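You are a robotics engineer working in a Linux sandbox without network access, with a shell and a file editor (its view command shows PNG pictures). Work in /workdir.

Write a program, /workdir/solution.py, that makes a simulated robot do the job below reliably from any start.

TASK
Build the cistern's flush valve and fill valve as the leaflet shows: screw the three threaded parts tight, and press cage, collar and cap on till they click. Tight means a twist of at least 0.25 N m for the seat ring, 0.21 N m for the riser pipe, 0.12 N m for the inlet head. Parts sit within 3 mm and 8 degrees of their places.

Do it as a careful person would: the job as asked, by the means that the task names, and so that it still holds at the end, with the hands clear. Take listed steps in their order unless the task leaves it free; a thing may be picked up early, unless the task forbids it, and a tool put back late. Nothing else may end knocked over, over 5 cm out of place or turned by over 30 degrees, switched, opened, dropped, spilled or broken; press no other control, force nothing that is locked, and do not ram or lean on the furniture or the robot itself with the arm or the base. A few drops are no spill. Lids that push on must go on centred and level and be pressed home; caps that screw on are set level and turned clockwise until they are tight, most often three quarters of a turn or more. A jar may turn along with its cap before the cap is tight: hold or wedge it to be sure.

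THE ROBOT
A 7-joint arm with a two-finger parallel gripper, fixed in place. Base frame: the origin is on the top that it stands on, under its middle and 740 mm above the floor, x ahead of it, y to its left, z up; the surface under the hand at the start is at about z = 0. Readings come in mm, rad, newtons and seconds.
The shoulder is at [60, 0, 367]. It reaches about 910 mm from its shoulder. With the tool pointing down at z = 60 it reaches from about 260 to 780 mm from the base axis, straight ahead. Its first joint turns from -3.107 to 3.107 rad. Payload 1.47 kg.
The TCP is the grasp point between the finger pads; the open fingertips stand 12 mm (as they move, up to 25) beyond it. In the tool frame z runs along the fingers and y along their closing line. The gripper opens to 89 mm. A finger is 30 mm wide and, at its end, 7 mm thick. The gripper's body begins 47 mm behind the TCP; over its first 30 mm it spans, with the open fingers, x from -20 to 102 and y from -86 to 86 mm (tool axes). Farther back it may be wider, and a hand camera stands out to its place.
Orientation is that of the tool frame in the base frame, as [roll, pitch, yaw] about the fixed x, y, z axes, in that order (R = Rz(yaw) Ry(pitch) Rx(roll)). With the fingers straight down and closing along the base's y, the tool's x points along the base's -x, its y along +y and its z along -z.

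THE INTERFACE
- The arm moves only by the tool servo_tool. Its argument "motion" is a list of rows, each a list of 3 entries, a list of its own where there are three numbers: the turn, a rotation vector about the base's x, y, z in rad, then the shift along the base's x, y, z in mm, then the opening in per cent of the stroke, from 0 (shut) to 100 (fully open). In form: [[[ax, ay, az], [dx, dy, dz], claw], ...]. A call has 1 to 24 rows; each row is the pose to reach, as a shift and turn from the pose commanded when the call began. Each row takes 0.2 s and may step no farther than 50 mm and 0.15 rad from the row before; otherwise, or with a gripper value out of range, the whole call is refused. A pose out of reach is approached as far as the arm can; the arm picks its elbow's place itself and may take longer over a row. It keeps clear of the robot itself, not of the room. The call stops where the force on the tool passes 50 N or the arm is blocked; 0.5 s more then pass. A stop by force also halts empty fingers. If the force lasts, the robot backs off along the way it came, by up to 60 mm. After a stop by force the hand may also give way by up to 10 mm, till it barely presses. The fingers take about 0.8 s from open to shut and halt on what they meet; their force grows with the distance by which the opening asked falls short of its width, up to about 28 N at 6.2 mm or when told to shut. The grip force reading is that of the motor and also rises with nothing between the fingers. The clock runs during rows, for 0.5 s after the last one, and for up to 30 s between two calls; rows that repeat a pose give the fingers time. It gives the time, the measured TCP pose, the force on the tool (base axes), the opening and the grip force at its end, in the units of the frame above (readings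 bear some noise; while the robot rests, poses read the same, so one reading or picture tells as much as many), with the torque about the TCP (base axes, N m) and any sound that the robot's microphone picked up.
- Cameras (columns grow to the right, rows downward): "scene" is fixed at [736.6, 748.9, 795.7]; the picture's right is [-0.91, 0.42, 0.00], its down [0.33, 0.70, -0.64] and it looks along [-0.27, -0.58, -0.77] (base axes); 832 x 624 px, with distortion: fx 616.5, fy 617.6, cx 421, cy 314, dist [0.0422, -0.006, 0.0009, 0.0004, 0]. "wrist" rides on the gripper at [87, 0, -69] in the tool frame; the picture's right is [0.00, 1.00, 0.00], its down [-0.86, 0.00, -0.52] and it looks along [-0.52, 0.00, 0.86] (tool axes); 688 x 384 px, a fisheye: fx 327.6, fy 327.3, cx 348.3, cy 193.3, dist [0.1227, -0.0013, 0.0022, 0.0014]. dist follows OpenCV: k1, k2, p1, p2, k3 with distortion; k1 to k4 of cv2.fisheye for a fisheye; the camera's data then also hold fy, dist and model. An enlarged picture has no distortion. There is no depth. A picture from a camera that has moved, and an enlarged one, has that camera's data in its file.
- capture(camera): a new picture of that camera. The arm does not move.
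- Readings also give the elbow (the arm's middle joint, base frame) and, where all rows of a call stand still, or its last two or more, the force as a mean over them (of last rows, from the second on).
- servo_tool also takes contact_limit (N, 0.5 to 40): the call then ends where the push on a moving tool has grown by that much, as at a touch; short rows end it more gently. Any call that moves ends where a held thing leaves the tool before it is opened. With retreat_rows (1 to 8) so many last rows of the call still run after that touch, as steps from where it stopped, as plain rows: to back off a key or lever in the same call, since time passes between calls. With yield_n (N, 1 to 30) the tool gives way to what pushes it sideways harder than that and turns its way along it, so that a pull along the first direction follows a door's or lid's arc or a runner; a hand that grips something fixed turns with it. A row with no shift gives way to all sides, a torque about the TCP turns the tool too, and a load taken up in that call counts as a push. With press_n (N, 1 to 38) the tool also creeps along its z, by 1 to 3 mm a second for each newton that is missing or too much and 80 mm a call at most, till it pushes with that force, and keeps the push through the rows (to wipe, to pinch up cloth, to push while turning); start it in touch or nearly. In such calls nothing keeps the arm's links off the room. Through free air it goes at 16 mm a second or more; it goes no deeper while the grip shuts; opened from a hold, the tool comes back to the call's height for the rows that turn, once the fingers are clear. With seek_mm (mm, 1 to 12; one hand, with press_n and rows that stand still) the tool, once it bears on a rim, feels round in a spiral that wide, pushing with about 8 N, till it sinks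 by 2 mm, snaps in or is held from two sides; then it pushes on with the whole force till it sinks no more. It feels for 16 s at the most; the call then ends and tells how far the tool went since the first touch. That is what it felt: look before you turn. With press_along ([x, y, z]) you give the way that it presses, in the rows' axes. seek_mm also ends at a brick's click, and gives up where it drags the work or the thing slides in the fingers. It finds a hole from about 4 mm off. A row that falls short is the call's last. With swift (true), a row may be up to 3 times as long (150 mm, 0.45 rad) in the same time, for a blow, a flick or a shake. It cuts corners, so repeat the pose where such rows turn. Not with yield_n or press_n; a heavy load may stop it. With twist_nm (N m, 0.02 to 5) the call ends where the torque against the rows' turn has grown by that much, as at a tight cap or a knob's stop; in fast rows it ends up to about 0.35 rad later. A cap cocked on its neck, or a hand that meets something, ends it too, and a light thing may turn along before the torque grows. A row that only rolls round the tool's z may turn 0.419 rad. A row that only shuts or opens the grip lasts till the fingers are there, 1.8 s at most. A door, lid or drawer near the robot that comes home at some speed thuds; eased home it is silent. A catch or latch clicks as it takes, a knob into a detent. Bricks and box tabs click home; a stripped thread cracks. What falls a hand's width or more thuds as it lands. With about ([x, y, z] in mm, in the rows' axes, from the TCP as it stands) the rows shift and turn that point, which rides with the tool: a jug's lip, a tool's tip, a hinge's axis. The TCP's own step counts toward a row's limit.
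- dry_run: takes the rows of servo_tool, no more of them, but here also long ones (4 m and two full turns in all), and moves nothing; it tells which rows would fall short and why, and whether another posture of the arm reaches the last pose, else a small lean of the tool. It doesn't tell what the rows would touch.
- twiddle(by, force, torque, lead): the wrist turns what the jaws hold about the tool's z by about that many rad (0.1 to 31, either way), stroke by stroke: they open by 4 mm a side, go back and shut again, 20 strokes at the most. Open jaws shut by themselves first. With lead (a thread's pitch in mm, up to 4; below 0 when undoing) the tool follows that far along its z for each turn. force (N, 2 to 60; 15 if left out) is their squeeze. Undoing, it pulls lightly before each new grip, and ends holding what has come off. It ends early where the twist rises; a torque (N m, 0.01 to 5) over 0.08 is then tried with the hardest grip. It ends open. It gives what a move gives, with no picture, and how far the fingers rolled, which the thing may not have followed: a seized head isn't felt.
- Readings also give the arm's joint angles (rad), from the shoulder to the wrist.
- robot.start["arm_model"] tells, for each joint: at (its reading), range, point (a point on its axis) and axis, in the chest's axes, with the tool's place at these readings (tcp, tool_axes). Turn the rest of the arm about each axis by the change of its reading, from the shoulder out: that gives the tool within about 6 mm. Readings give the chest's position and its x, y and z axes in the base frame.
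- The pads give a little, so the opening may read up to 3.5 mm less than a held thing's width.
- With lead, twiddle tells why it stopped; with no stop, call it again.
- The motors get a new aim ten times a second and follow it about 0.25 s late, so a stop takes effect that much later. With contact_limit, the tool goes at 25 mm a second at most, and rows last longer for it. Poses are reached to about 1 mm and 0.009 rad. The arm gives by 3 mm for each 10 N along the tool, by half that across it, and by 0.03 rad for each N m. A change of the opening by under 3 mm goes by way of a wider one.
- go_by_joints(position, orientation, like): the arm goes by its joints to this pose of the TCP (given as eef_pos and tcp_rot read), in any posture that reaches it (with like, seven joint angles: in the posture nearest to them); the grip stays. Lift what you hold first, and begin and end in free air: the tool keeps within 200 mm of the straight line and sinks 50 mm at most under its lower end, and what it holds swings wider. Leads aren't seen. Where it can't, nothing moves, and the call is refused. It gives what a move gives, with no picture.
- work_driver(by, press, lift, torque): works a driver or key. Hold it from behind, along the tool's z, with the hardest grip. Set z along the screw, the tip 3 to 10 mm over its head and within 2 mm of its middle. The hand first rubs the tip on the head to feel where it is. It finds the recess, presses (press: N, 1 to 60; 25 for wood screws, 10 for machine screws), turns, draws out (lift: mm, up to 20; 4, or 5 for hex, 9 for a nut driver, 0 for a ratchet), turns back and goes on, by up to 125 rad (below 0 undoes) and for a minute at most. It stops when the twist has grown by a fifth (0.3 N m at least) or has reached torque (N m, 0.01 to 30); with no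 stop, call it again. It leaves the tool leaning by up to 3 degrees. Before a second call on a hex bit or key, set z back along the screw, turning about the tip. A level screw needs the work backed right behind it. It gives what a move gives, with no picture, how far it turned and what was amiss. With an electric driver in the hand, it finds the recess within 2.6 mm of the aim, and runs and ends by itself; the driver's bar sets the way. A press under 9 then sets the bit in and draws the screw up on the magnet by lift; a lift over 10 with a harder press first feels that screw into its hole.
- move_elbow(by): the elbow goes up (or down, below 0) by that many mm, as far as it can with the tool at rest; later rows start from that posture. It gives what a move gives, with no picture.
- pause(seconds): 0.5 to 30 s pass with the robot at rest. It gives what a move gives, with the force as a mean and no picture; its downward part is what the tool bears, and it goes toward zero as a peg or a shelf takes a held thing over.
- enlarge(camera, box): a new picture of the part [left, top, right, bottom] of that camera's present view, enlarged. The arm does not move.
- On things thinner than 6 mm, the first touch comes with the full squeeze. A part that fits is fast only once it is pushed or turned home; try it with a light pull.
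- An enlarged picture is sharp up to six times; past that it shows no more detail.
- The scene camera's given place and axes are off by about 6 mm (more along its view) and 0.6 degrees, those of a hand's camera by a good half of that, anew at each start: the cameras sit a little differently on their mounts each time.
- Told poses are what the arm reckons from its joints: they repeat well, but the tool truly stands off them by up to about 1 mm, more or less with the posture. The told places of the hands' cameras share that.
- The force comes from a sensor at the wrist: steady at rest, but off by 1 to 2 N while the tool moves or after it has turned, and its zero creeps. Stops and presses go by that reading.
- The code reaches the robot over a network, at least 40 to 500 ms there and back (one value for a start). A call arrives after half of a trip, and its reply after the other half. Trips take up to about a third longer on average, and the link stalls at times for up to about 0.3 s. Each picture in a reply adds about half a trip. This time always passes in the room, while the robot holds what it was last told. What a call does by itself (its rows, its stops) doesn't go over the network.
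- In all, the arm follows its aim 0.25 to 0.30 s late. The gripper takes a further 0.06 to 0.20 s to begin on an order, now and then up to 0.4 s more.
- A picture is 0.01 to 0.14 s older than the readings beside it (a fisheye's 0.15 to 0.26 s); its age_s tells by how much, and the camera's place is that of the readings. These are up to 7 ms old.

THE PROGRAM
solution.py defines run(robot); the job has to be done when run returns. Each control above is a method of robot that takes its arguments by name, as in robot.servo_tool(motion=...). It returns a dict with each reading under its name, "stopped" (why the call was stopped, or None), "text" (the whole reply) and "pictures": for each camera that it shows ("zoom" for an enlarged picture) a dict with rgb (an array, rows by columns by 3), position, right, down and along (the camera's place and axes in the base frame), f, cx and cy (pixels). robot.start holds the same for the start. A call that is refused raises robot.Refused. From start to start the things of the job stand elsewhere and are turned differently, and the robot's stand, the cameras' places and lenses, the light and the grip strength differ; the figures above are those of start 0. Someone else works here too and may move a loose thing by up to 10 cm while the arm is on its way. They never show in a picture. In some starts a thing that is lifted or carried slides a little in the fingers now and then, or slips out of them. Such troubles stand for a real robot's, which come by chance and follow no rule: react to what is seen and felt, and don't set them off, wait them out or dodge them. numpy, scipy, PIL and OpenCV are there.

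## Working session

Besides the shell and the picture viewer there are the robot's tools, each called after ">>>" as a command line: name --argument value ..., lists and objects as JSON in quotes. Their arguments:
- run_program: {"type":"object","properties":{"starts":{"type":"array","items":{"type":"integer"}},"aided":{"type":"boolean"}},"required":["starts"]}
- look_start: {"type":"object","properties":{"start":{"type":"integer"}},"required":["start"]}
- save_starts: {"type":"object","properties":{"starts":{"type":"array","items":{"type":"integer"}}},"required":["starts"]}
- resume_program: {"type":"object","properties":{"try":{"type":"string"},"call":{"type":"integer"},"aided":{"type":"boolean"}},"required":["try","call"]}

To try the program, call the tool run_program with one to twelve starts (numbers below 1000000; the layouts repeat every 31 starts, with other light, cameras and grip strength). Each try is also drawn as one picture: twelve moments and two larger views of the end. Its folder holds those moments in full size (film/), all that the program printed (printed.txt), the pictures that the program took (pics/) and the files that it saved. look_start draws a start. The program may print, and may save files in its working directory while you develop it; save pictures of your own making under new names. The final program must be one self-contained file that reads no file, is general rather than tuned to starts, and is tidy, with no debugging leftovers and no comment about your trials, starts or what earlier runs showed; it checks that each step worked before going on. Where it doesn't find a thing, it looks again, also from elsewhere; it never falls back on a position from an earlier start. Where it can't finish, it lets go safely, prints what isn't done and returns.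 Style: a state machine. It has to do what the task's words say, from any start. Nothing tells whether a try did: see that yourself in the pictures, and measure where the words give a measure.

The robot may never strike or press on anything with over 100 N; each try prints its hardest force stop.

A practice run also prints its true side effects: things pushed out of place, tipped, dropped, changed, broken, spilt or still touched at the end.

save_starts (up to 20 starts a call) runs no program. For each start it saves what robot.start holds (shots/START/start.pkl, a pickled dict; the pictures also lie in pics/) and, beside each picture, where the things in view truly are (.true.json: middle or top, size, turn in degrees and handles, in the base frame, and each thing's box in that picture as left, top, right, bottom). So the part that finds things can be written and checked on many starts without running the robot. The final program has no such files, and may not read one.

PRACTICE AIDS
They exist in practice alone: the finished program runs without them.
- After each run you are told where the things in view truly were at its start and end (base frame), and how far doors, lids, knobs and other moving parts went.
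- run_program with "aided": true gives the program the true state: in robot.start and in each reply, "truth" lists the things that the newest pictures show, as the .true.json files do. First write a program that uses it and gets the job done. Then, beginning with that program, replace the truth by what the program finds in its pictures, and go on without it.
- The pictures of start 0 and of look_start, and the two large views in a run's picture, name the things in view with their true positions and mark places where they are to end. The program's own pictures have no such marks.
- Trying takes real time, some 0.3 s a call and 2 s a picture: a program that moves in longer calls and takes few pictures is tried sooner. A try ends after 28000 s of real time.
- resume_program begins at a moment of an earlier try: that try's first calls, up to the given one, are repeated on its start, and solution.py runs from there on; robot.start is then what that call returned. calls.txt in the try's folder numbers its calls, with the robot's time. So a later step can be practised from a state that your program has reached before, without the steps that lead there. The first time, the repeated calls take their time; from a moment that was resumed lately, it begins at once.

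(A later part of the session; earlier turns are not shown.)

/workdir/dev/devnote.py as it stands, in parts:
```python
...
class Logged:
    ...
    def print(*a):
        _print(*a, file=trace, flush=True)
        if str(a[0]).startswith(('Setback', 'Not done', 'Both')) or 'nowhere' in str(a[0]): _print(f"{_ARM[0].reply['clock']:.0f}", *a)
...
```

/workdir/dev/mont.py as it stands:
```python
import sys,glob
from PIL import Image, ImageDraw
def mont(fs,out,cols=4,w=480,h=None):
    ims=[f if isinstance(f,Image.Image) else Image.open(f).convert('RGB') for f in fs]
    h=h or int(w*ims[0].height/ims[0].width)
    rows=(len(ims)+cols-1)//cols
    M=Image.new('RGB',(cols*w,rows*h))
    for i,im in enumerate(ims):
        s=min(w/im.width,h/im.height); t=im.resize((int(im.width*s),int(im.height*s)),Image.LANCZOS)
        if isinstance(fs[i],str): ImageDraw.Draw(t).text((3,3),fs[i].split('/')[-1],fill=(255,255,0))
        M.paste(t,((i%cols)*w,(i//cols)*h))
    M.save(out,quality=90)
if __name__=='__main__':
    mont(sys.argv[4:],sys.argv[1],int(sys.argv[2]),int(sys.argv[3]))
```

View /workdir/v/wall0.jpg

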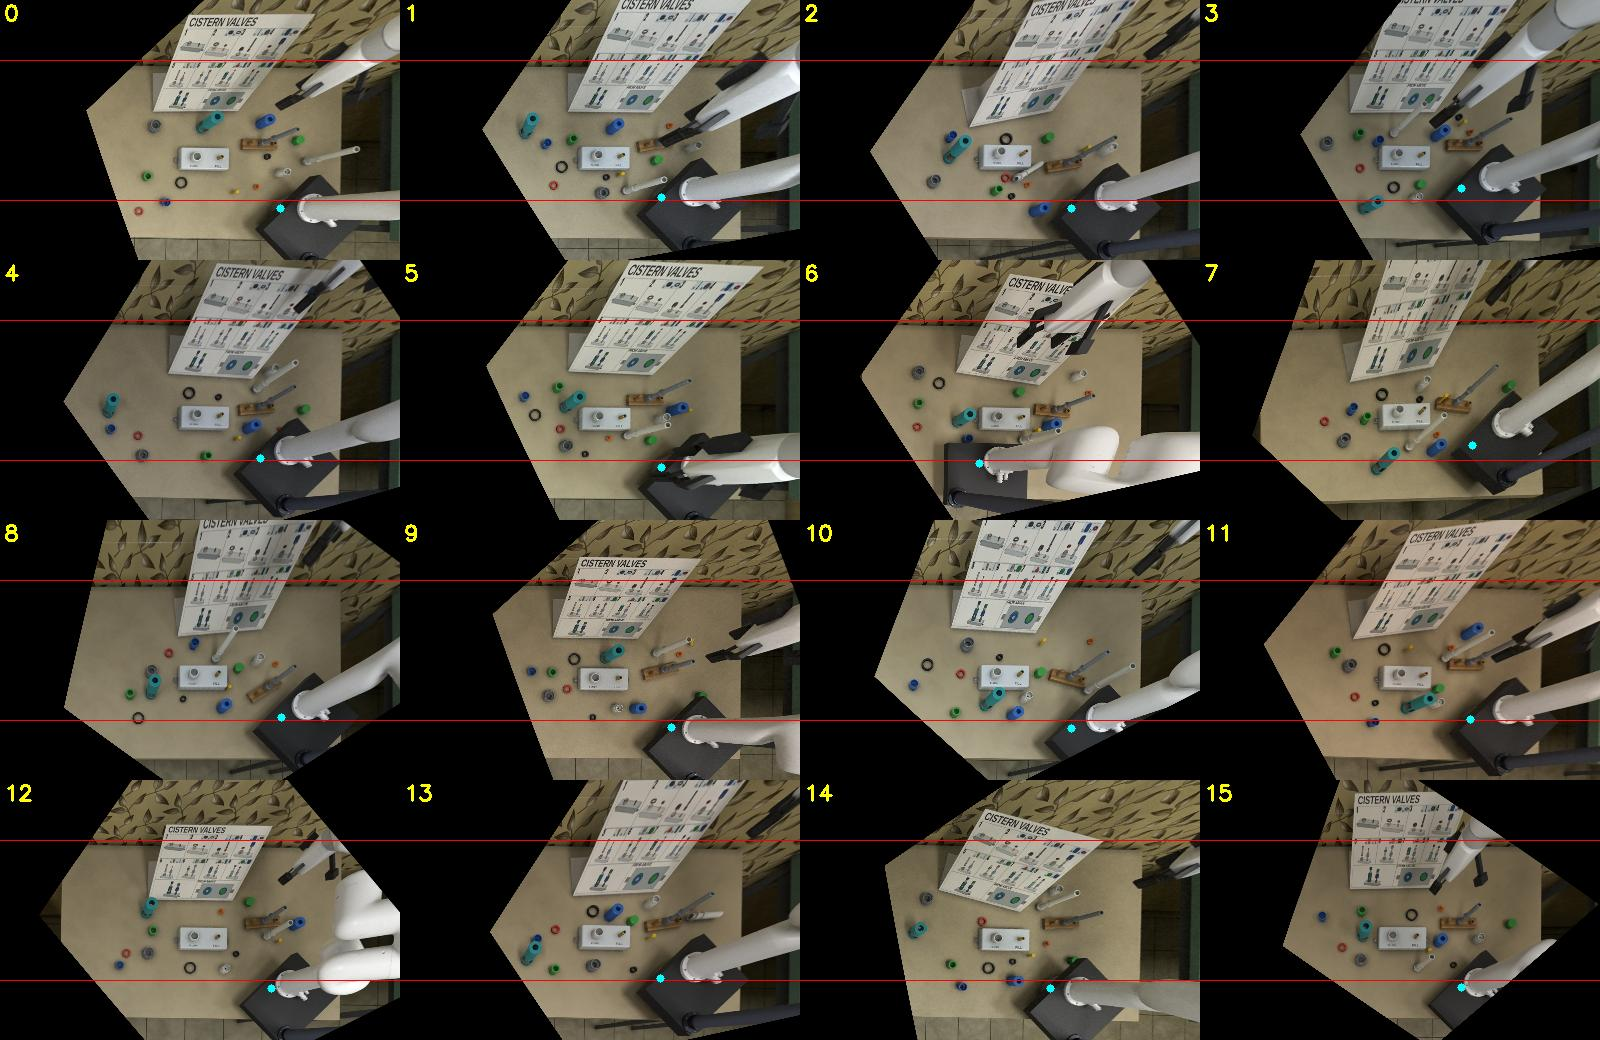

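View /workdir/v/wall1.jpg

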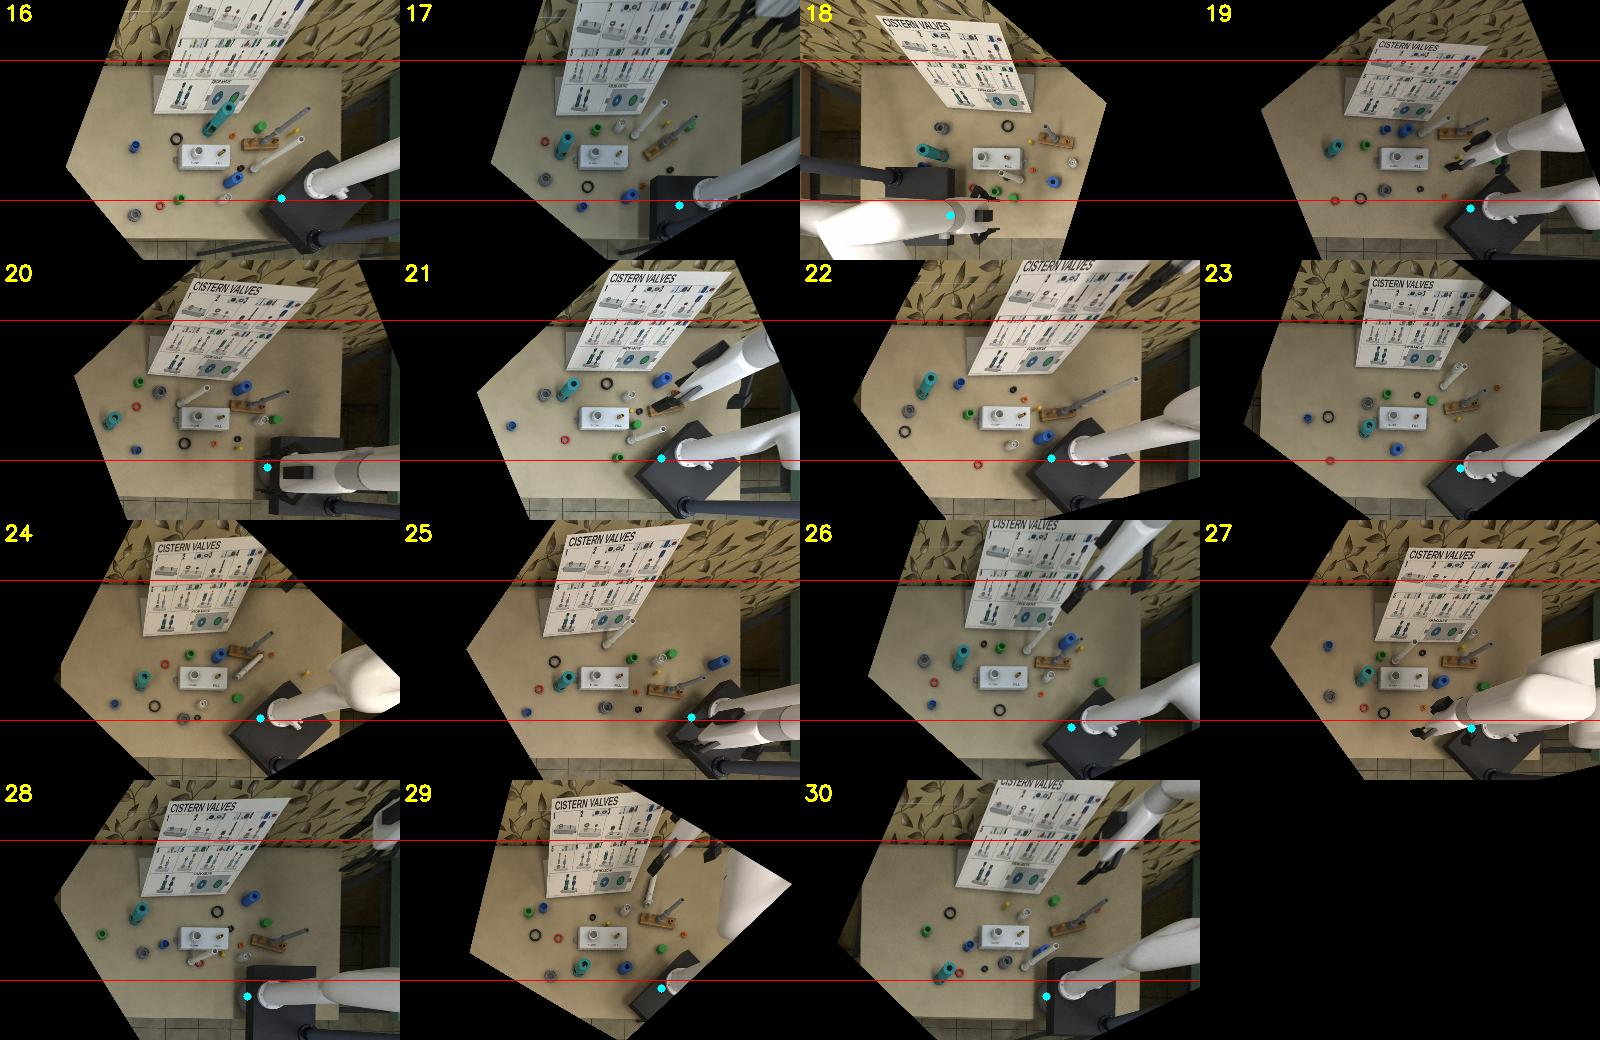

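```bash
cd /workdir; for s in 4 6 19 14; do echo == $s; grep -v "not on its valve" runs/025_start$s/printed.txt | cut -c1-150 | grep -v '^  \|Traceback' | head -32; done
```

```text
== 4
144 Setback: TEST DROP of the fill float at [ 333. -170.  230.].
315 Setback: the fill float was not found.
495 Setback: the fill float was not found.
677 Setback: the fill float was not found.
859 The fill float is nowhere to be seen.
DROP fill float: FAILED after 715 s, picks 0
885 Setback: TEST DROP of the head cap at [  97. -307.  190.].
DROP head cap: recovered after 33 s, picks 1
935 Setback: TEST DROP of the riser pipe at [367.  43. 299.].
DROP riser pipe: FAILED after 121 s, picks 0
1056 Not done: the flush seal.
1056 Not done: the guide cage.
1056 Not done: the inlet head.
1056 Not done: the diaphragm.
1056 Not done: the outlet gasket.
1056 Not done: the inlet washer.
== 6
120 Setback: TEST DROP of the outlet gasket at [282. -45. 118.].
DROP outlet gasket: FAILED after 129 s, picks 0
265 Setback: TEST DROP of the overflow tube at [ 195. -192.  224.].
358 Setback: the inlet washer is not where it was.
458 Setback: the hand cannot get at the overflow tube.
465 Setback: the hand cannot get at the overflow tube.
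473 Setback: the hand cannot get at the overflow tube.
481 Setback: the hand cannot get at the overflow tube.
488 Setback: the hand cannot get at the overflow tube.
DROP overflow tube: FAILED after 223 s, picks 13
507 Setback: TEST DROP of the flush float at [291. -36. 194.].
KeyError: <<run_path>.Shape object at 0x7f7eab61e8b0>
== 19
66 Setback: TEST DROP of the inlet head at [286. -56. 220.].
DROP inlet head: recovered after 138 s, picks 3
223 Setback: TEST DROP of the fill float at [573. -15. 193.].
DROP fill float: recovered after 77 s, picks 2
341 Setback: TEST DROP of the diaphragm at [ 255. -215.  246.].
361 Setback: the diaphragm is not where it was.
938 Setback: no headway is being made.
942 Setback: no headway is being made.
946 Setback: no headway is being made.
950 Setback: no headway is being made.
953 Setback: no headway is being made.
DROP diaphragm: FAILED after 628 s, picks 20
982 Setback: TEST DROP of the head cap at [ 174. -248.  243.].
DROP head cap: recovered after 36 s, picks 1
1018 Not done: the flush seal.
1018 Not done: the seat ring.
1018 Not done: the flush float.
1018 Not done: the overflow tube.
1018 Not done: the inlet washer.
== 14
103 Setback: TEST DROP of the inlet head at [ 424. -198.  260.].
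DROP inlet head: recovered after 91 s, picks 2
208 Setback: TEST DROP of the flush float at [483. 139. 194.].
DROP flush float: recovered after 32 s, picks 1
255 Setback: TEST DROP of the outlet gasket at [448.  53.  98.].
DROP outlet gasket: FAILED after 116 s, picks 0
389 Setback: TEST DROP of the flush seal at [455.  50. 108.].
KeyError: <<run_path>.Shape object at 0x7fa40a5716d0>
```

```bash
cd /workdir; awk '$1+0>=340 && $1+0<=500' runs/025_start19/trace.txt | grep -v 'refresh\|DECIDE' | cut -c1-200 | head -70
```

```text
 341.0 ===== RECOVER diaphragm diaphragm call 266 real 463 cpu 56
 344.6 ===== SEARCH diaphragm diaphragm call 268 real 465 cpu 56
 347.4 identify wrist diaphragm 0.34 ((diaphragm, 0.19)) [225.31 -228.73 8] [0.000 0.000 -1.000]  <n058>
 347.4 identify scene diaphragm 0.48 ((diaphragm, 0.31)) [226.3 -213.24 8] [0.000 0.000 -1.000]  <n059>
 347.4 identify wrist diaphragm 0.72 ((diaphragm, 0.34)) [222.52 -218.83 10.3] [0.001 0.799 -0.601]  <n060>
 347.4 identify scene diaphragm 0.95 ((diaphragm, 0.60)) [218.33 -225.86 9.19] [-0.178 -0.686 -0.706]  <n061>
 347.4 ===== PICK diaphragm diaphragm call 276 real 481 cpu 61
 347.4 grip ([272.88 -0.95 34.55 -0.88 0 0], 0.00, 4.58, False, 14.73, 43.40, 138.01) 
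 357.2 identify wrist diaphragm 0.33 ((diaphragm, 0.22)) [224.53 -226.88 9.18] [0.424 0.579 -0.696]  <n062>
 357.2 grip ([272.88 -0.95 34.55 -0.88 0 0], 0.00, 4.58, False, 14.72, 43.40, 130.03) 
 361.0 identify wrist diaphragm 0.21 ((diaphragm, 0.24)) [222.72 -219.45 9.32] [0.198 0.624 -0.756]  <n063>
 361.0 identify wrist diaphragm 0.60 ((diaphragm, 0.24)) [222.81 -219.48 9.31] [0.211 0.627 -0.750]  <n064>
 361.0 ===== RECOVER diaphragm diaphragm call 288 real 494 cpu 63
 365.8 ===== SEARCH diaphragm diaphragm call 290 real 496 cpu 63
 369.3 identify wrist diaphragm 0.33 ((diaphragm, 0.21)) [218.61 -233.86 8] [0.000 0.000 -1.000]  <n065>
 369.3 identify scene diaphragm 0.48 ((diaphragm, 0.33)) [225.7 -213.52 8] [0.000 0.000 -1.000]  <n066>
 369.3 identify wrist diaphragm 0.55 ((diaphragm, 0.71)) [218.09 -225.14 9] [-0.662 -0.452 -0.598]  <n067>
 369.3 ===== PICK diaphragm diaphragm call 298 real 508 cpu 65
 369.3 grip ([275.22 -0.94 29.66 1.54 0 0], 0.00, -5.18, False, 33.04, 43.40, 129.28) 
 378.6 grip ([275.21 -0.94 29.66 1.54 0 0], 0.00, -5.18, False, 33.05, 43.40, 121.28) 
 381.8 identify wrist diaphragm 0.71 ((diaphragm, 0.80)) [218.69 -225.51 9.76] [-0.660 -0.462 -0.592]  <n068>
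 381.8 grip ([275.8 -0.94 30.38 1.55 0 0], 0.00, -5.21, False, 32.93, 43.40, 121.15) 
 386.9 gripped 27.20 27.40 27.10 (0.00, 0.10, 0.10) [-0.053 -0.081 0.015] 
 388.3 ===== SET_DOWN diaphragm diaphragm call 313 real 525 cpu 66
 389.4 in hand [-4.91 -0.13 19.34] [-0.834 0.001 0.552] moved [0.2 -0.13 -1.3] 0.84  <n069>
 399.4 in hand [-4.5 0.36 20.05] [-0.818 0.000 0.576] moved [0.412 0.491 0.717] 0.76  <n070>
 404.9 set down [240.27 -220.52 9.27] [-0.511 0.626 -0.589] 0.27 (-0.20, -0.10, 0.70) 
 407.5 ===== PICK diaphragm diaphragm call 323 real 550 cpu 71
 407.5 grip ([290.05 -0.89 29.88 -0 0 0], 0.00, -5.22, False, 31.26, 43.40, 126.05) 
 410.4 grip ([290.87 -0.88 29.88 -0.01 0 0], 0.00, -5.22, False, 32.04, 43.40, 118.06) 
 413.5 identify wrist diaphragm 0.76 ((diaphragm, 0.77)) [240.73 -220.1 9.64] [-0.610 0.523 -0.595]  <n071>
 413.5 grip ([289.9 -0.88 30.28 0.17 0 0], 0.00, -5.19, False, 33.47, 43.40, 126.44) 
 418.5 identify wrist diaphragm 0.77 ((diaphragm, 0.81)) [241.01 -220 9.17] [-0.602 0.535 -0.593]  <n072>
 418.5 grip ([290.04 -0.88 29.8 0.15 0 0], 0.00, -5.20, False, 33.45, 43.40, 118.34) 
 423.7 gripped 26.90 27.40 26.80 (0.20, 0.30, 0.30) [-0.202 -0.141 -0.099] 
 425.1 ===== SET_DOWN diaphragm diaphragm call 343 real 569 cpu 73
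 426.2 in hand [-5.52 0.66 19.52] [-0.791 -0.000 0.612] moved [-0.37 0.66 -1.01] 0.78  <n073>
 434.0 in hand [-5.62 0.81 19.23] [-0.782 -0.001 0.623] moved [-0.097 0.148 -0.287] 0.77  <n074>
 439.8 set down [240.74 -220.09 9.68] [-0.509 0.622 -0.595] 0.69 (0.20, 0.40, 0.60) 
 442.6 ===== PICK diaphragm diaphragm call 353 real 593 cpu 79
 442.6 grip ([289.98 -0.88 30.32 -0 0 0], 0.00, -5.19, False, 31.30, 43.40, 126.09) 
 445.5 grip ([289.98 -0.89 30.32 0 0 0], 0.00, -5.19, False, 30.14, 43.40, 118.10) 
 448.7 identify wrist diaphragm 0.77 ((diaphragm, 0.79)) [239.18 -220.33 9.14] [-0.536 0.607 -0.587]  <n075>
 448.7 grip ([289.22 -0.89 29.73 0.04 0 0], 0.00, -5.23, False, 30.25, 43.40, 118.20) 
 454.0 gripped 26.90 27.40 26.40 (-0.30, 0.30, 0.10) [0.250 0.252 0.070] 
 455.4 ===== SET_DOWN diaphragm diaphragm call 367 real 605 cpu 80
 456.5 in hand [-5 0.58 20.59] [-0.828 -0.000 0.561] moved [0.209 0.575 -0.069] 0.79  <n076>
 463.7 in hand [-4.97 0.64 20.3] [-0.829 -0.000 0.559] moved [0.029 0.069 -0.290] 0.82  <n077>
 467.9 set down [239.73 -219.98 9.72] [-0.508 0.627 -0.590] 0.73 (0.20, -0.40, 0.80) 
 470.5 ===== PICK diaphragm diaphragm call 377 real 624 cpu 84
 470.5 grip ([289.29 -0.89 30.34 -0 0 0], 0.00, -5.21, False, 30.49, 43.40, 126.04) 
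 474.7 grip ([290.12 -0.89 30.34 -0 0 0], 0.00, -5.21, False, 30.34, 43.40, 118.04) 
 478.1 identify wrist diaphragm 0.82 ((diaphragm, 0.79)) [239.49 -219.5 9.03] [-0.515 0.624 -0.587]  <n078>
 478.1 grip ([288.78 -0.89 29.63 0 0 0], 0.00, -5.23, False, 29.81, 43.40, 118.11) 
 483.5 gripped 26.90 27.40 27.00 (0.00, -0.20, -0.20) [0.578 0.237 -0.226] 
 484.9 ===== SET_DOWN diaphragm diaphragm call 392 real 638 cpu 85
 485.9 in hand [-4.87 0.38 19.82] [-0.811 0.000 0.585] moved [0.645 0.379 -0.514] 0.78  <n079>
 493.6 in hand [-4.5 0.94 19.81] [-0.809 -0.000 0.588] moved [0.368 0.562 -0.014] 0.76  <n080>
 499.5 set down [239.47 -221.32 9.06] [-0.508 0.626 -0.592] 0.08 (0.20, 0.10, 0.40) 
```

```bash
cd /workdir; awk '$1+0>=144 && $1+0<=200' runs/025_start4/trace.txt | grep -v 'refresh\|DECIDE' | cut -c1-200 | head -24; echo; awk '$1+0>=265 && $1+0<=460' runs/025_start6/trace.txt | grep -v 'refresh\|DECIDE\|in hand\|gripped' | cut -c1-170 | head -40
```

```text
 147.5 ===== SEARCH fill float fill float call 120 real 218 cpu 25
 150.2 identify wrist fill float 0.49 ((overflow collar, 0.14), (fill float, 0.21)) [287.76 -188.96 22] [0.000 0.000 1.000]  <n036>
 150.2 identify scene fill float 0.44 ((overflow collar, 0.18), (fill float, 0.18)) [299.21 -195.9 28] [0.000 0.000 1.000]  <n037>
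 150.2 identify wrist fill float 0.37 ((overflow collar, 0.19), (fill float, 0.17)) [303.4 -191.95 20.18] [0.936 0.352 -0.013]  <n038>
 150.2 identify scene fill float 0.50 ((overflow collar, 0.17), (fill float, 0.29)) [290.91 -196.87 26.55] [0.002 -1.000 0.028]  <n039>
 166.7 identify scene fill float 0.45 ((overflow collar, 0.17), (fill float, 0.20)) [293.7 -192.37 22] [0.000 0.000 1.000]  <n040>
 166.7 identify scene fill float 0.54 ((overflow collar, 0.16), (fill float, 0.28)) [290.76 -195.94 27.18] [-0.039 0.999 -0.026]  <n041>
 176.3 identify wrist fill float 0.69 ((overflow collar, 0.15), (fill float, 0.21)) [292.69 -192.84 22] [0.000 0.000 1.000]  <n042>
 176.3 identify scene fill float 0.46 ((overflow collar, 0.18), (fill float, 0.17)) [296.97 -183.69 14] [0.000 0.000 1.000]  <n043>
 176.3 identify wrist fill float 0.40 ((overflow collar, 0.14), (fill float, 0.16)) [290.64 -193.03 26.39] [-0.943 0.331 0.020]  <n044>
 176.3 identify scene fill float 0.53 ((overflow collar, 0.20), (fill float, 0.29)) [290.69 -197.82 26.59] [0.002 -1.000 0.030]  <n045>
 199.8 identify scene fill float 0.44 ((overflow collar, 0.17), (fill float, 0.19)) [297.59 -175.38 36] [0.000 0.000 1.000]  <n046>
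 199.8 identify scene fill float 0.55 ((overflow collar, 0.17), (fill float, 0.27)) [290.9 -197.64 26.49] [0.013 1.000 -0.025]  <n047>

 265.1 ===== RECOVER overflow tube overflow tube call 168 real 374 cpu 97
 268.9 ===== SEARCH overflow tube overflow tube call 170 real 377 cpu 97
 271.4 identify wrist outlet gasket 0.84 ((outlet gasket, 0.67)) [430.11 -77.1 4] [0.000 0.000 1.000]  <n055>
 271.4 identify wrist overflow tube 0.20 ((overflow tube, 0.12)) [304.94 -230.49 75] [0.000 0.000 -1.000]  <n056>
 271.4 identify scene overflow tube 0.27 ((overflow tube, 0.12)) [183.57 -46.44 75] [0.000 0.000 1.000]  <n057>
 271.4 identify scene overflow tube 0.22 ((overflow tube, 0.15)) [341.62 -768.51 75] [0.000 0.000 1.000]  <n058>
 271.4 identify wrist overflow tube 0.51 ((overflow tube, 0.63)) [197.21 -115.55 18.52] [-0.195 0.979 -0.050]  <n059>
 271.4 ===== PICK overflow tube overflow tube call 179 real 434 cpu 126
 271.4 grip None 
 271.4 ===== MAKE_ROOM overflow tube overflow tube call 179 real 434 cpu 126
 304.2 identify wrist inlet washer 0.37 ((inlet washer, 0.25)) [265.21 100.94 15.22] [0.063 -0.782 0.620]  <n060>
 304.2 identify wrist inlet washer 0.28 ((inlet washer, 0.22)) [272.15 -19.2 13.63] [-0.064 -0.708 0.704]  <n061>
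 304.2 identify wrist inlet washer 0.23 ((inlet washer, 0.36)) [197.25 37.58 46.8] [-0.014 -0.773 0.635]  <n062>
 304.2 identify wrist overflow tube 0.63 ((overflow tube, 0.60)) [197.66 -113.78 17.41] [-0.197 0.979 -0.052]  <n063>
 304.2 grip None 
 304.2 ===== PICK overflow tube inlet filter call 187 real 448 cpu 130
 304.2 grip ([310.52 -1 44.5 -0.26 0 0], 0.00, 0.00, False, 24.54, 33, -10.68) 
 311.5 grip ([310.32 -1 44.5 -0.26 0 0], 0.00, 0.00, False, 24.83, 33, -18.68) 
 314.9 identify wrist inlet filter 0.59 ((inlet filter, 0.89)) [226.87 -260.95 14.5] [0.000 0.000 1.000]  <n064>
 314.9 grip ([309.75 -1 44.5 -0.26 0 0], 0.00, 0.00, False, 24.49, 33, -18.68) 
 321.1 ===== SET_DOWN overflow tube inlet filter call 202 real 463 cpu 131
 334.0 set down [420.55 -440.26 15.18] [-0.002 0.001 1.000] 0.68 (-0.30, 0.10, 2.70) 
 336.7 ===== PICK overflow tube overflow tube call 212 real 482 cpu 133
 336.7 grip None 
 336.7 ===== MAKE_ROOM overflow tube overflow tube call 212 real 482 cpu 133
 341.6 identify wrist inlet washer 0.36 ((inlet washer, 0.27)) [266.19 100.81 15.59] [0.132 -0.780 0.612]  <n067>
 341.6 identify wrist inlet washer 0.29 ((inlet washer, 0.22)) [282.18 -44.06 46.22] [0.007 -0.789 0.614]  <n068>
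 341.6 identify wrist inlet washer 0.23 ((inlet washer, 0.00)) [222.79 37.81 43.21] [-0.000 -0.803 0.596]  <n069>
 341.6 identify wrist overflow tube 0.60 ((overflow tube, 0.61)) [197.57 -114.07 17.65] [-0.197 0.979 -0.052]  <n070>
 341.6 grip None 
 341.6 ===== PICK overflow tube inlet washer call 220 real 495 cpu 136
 341.6 grip ([179.96 0.18 59.05 1.39 0.79 -0.14], 0.80, 0.32, False, 27.16, 45.80, 62.61) 
 354.1 identify wrist inlet washer 0.33 ((inlet washer, 0.32)) [279.24 158.2 14.67] [-0.180 -0.745 0.643]  <n071>
 354.1 identify wrist inlet washer 0.30 ((inlet washer, 0.34)) [179.34 78.05 13.95] [0.117 -0.753 0.647]  <n072>
 354.1 grip ([179.96 0.18 59.05 1.39 0.79 -0.14], 0.80, 0.32, False, 27.16, 45.80, 54.61) 
 358.2 identify wrist inlet washer 0.30 ((inlet washer, 0.34)) [281.09 165.95 14.12] [-0.118 -0.771 0.626]  <n073>
 358.2 identify wrist inlet washer 0.29 ((inlet washer, 0.37)) [181.98 79.9 14.23] [-0.088 -0.786 0.612]  <n074>
 358.2 identify wrist inlet washer 0.57 ((inlet washer, 0.17)) [253.18 33.62 44.37] [0.145 -0.796 0.587]  <n075>
 358.2 ===== RECOVER overflow tube inlet washer call 235 real 517 cpu 140
 364.2 ===== PICK overflow tube overflow tube call 237 real 519 cpu 140
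```

```bash
cd /workdir; grep "inlet washer" runs/025_start6/trace.txt | awk '$1+0<=120' | cut -c1-170 | head; python3 - <<'E'
import json
for c in ('scene','wrist'):
  for t in json.load(open(f'/workdir/shots/6/pics/000_{c}.true.json'))['things']:
    if 'washer' in t['name']: print(c,t)
E
cd runs/025_start4; python3 ../../dev/mont.py ../../v/m.jpg 4 400 n036.jpg n039.jpg n042.jpg ../025_start6/n075.jpg
```

```text
  24.6 identify scene inlet washer 0.39 ((inlet washer, 0.16)) [513.43 313.36 4] [0.000 0.000 1.000]  <n010>
  24.6 identify scene inlet washer 0.28 ((inlet washer, 0.20)) [177.97 82.61 4] [0.000 0.000 1.000]  <n011>
  24.6 identify scene inlet washer 0.27 ((inlet washer, 0.25)) [335.48 -360.4 4] [0.000 0.000 1.000]  <n012>
  24.6 identify scene inlet washer 0.71 ((inlet washer, 0.57)) [237.07 48.87 43.21] [-0.000 -0.803 0.596]  <n023>
Setback: the inlet washer is not where it was.
scene {'name': 'inlet washer', 'centre': [106.0, -234.0, 4.0], 'size': [29.0, 29.0, 8.0], 'yaw': 61.0, 'tilt': 0, 'foot_top_z': [0.0, 8.0]}
wrist {'name': 'inlet washer', 'centre': [106.0, -234.0, 4.0], 'size': [29.0, 29.0, 8.0], 'yaw': 61.0, 'tilt': 0, 'foot_top_z': [0.0, 8.0], 'box': [54, -121, 92, -81]}
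```

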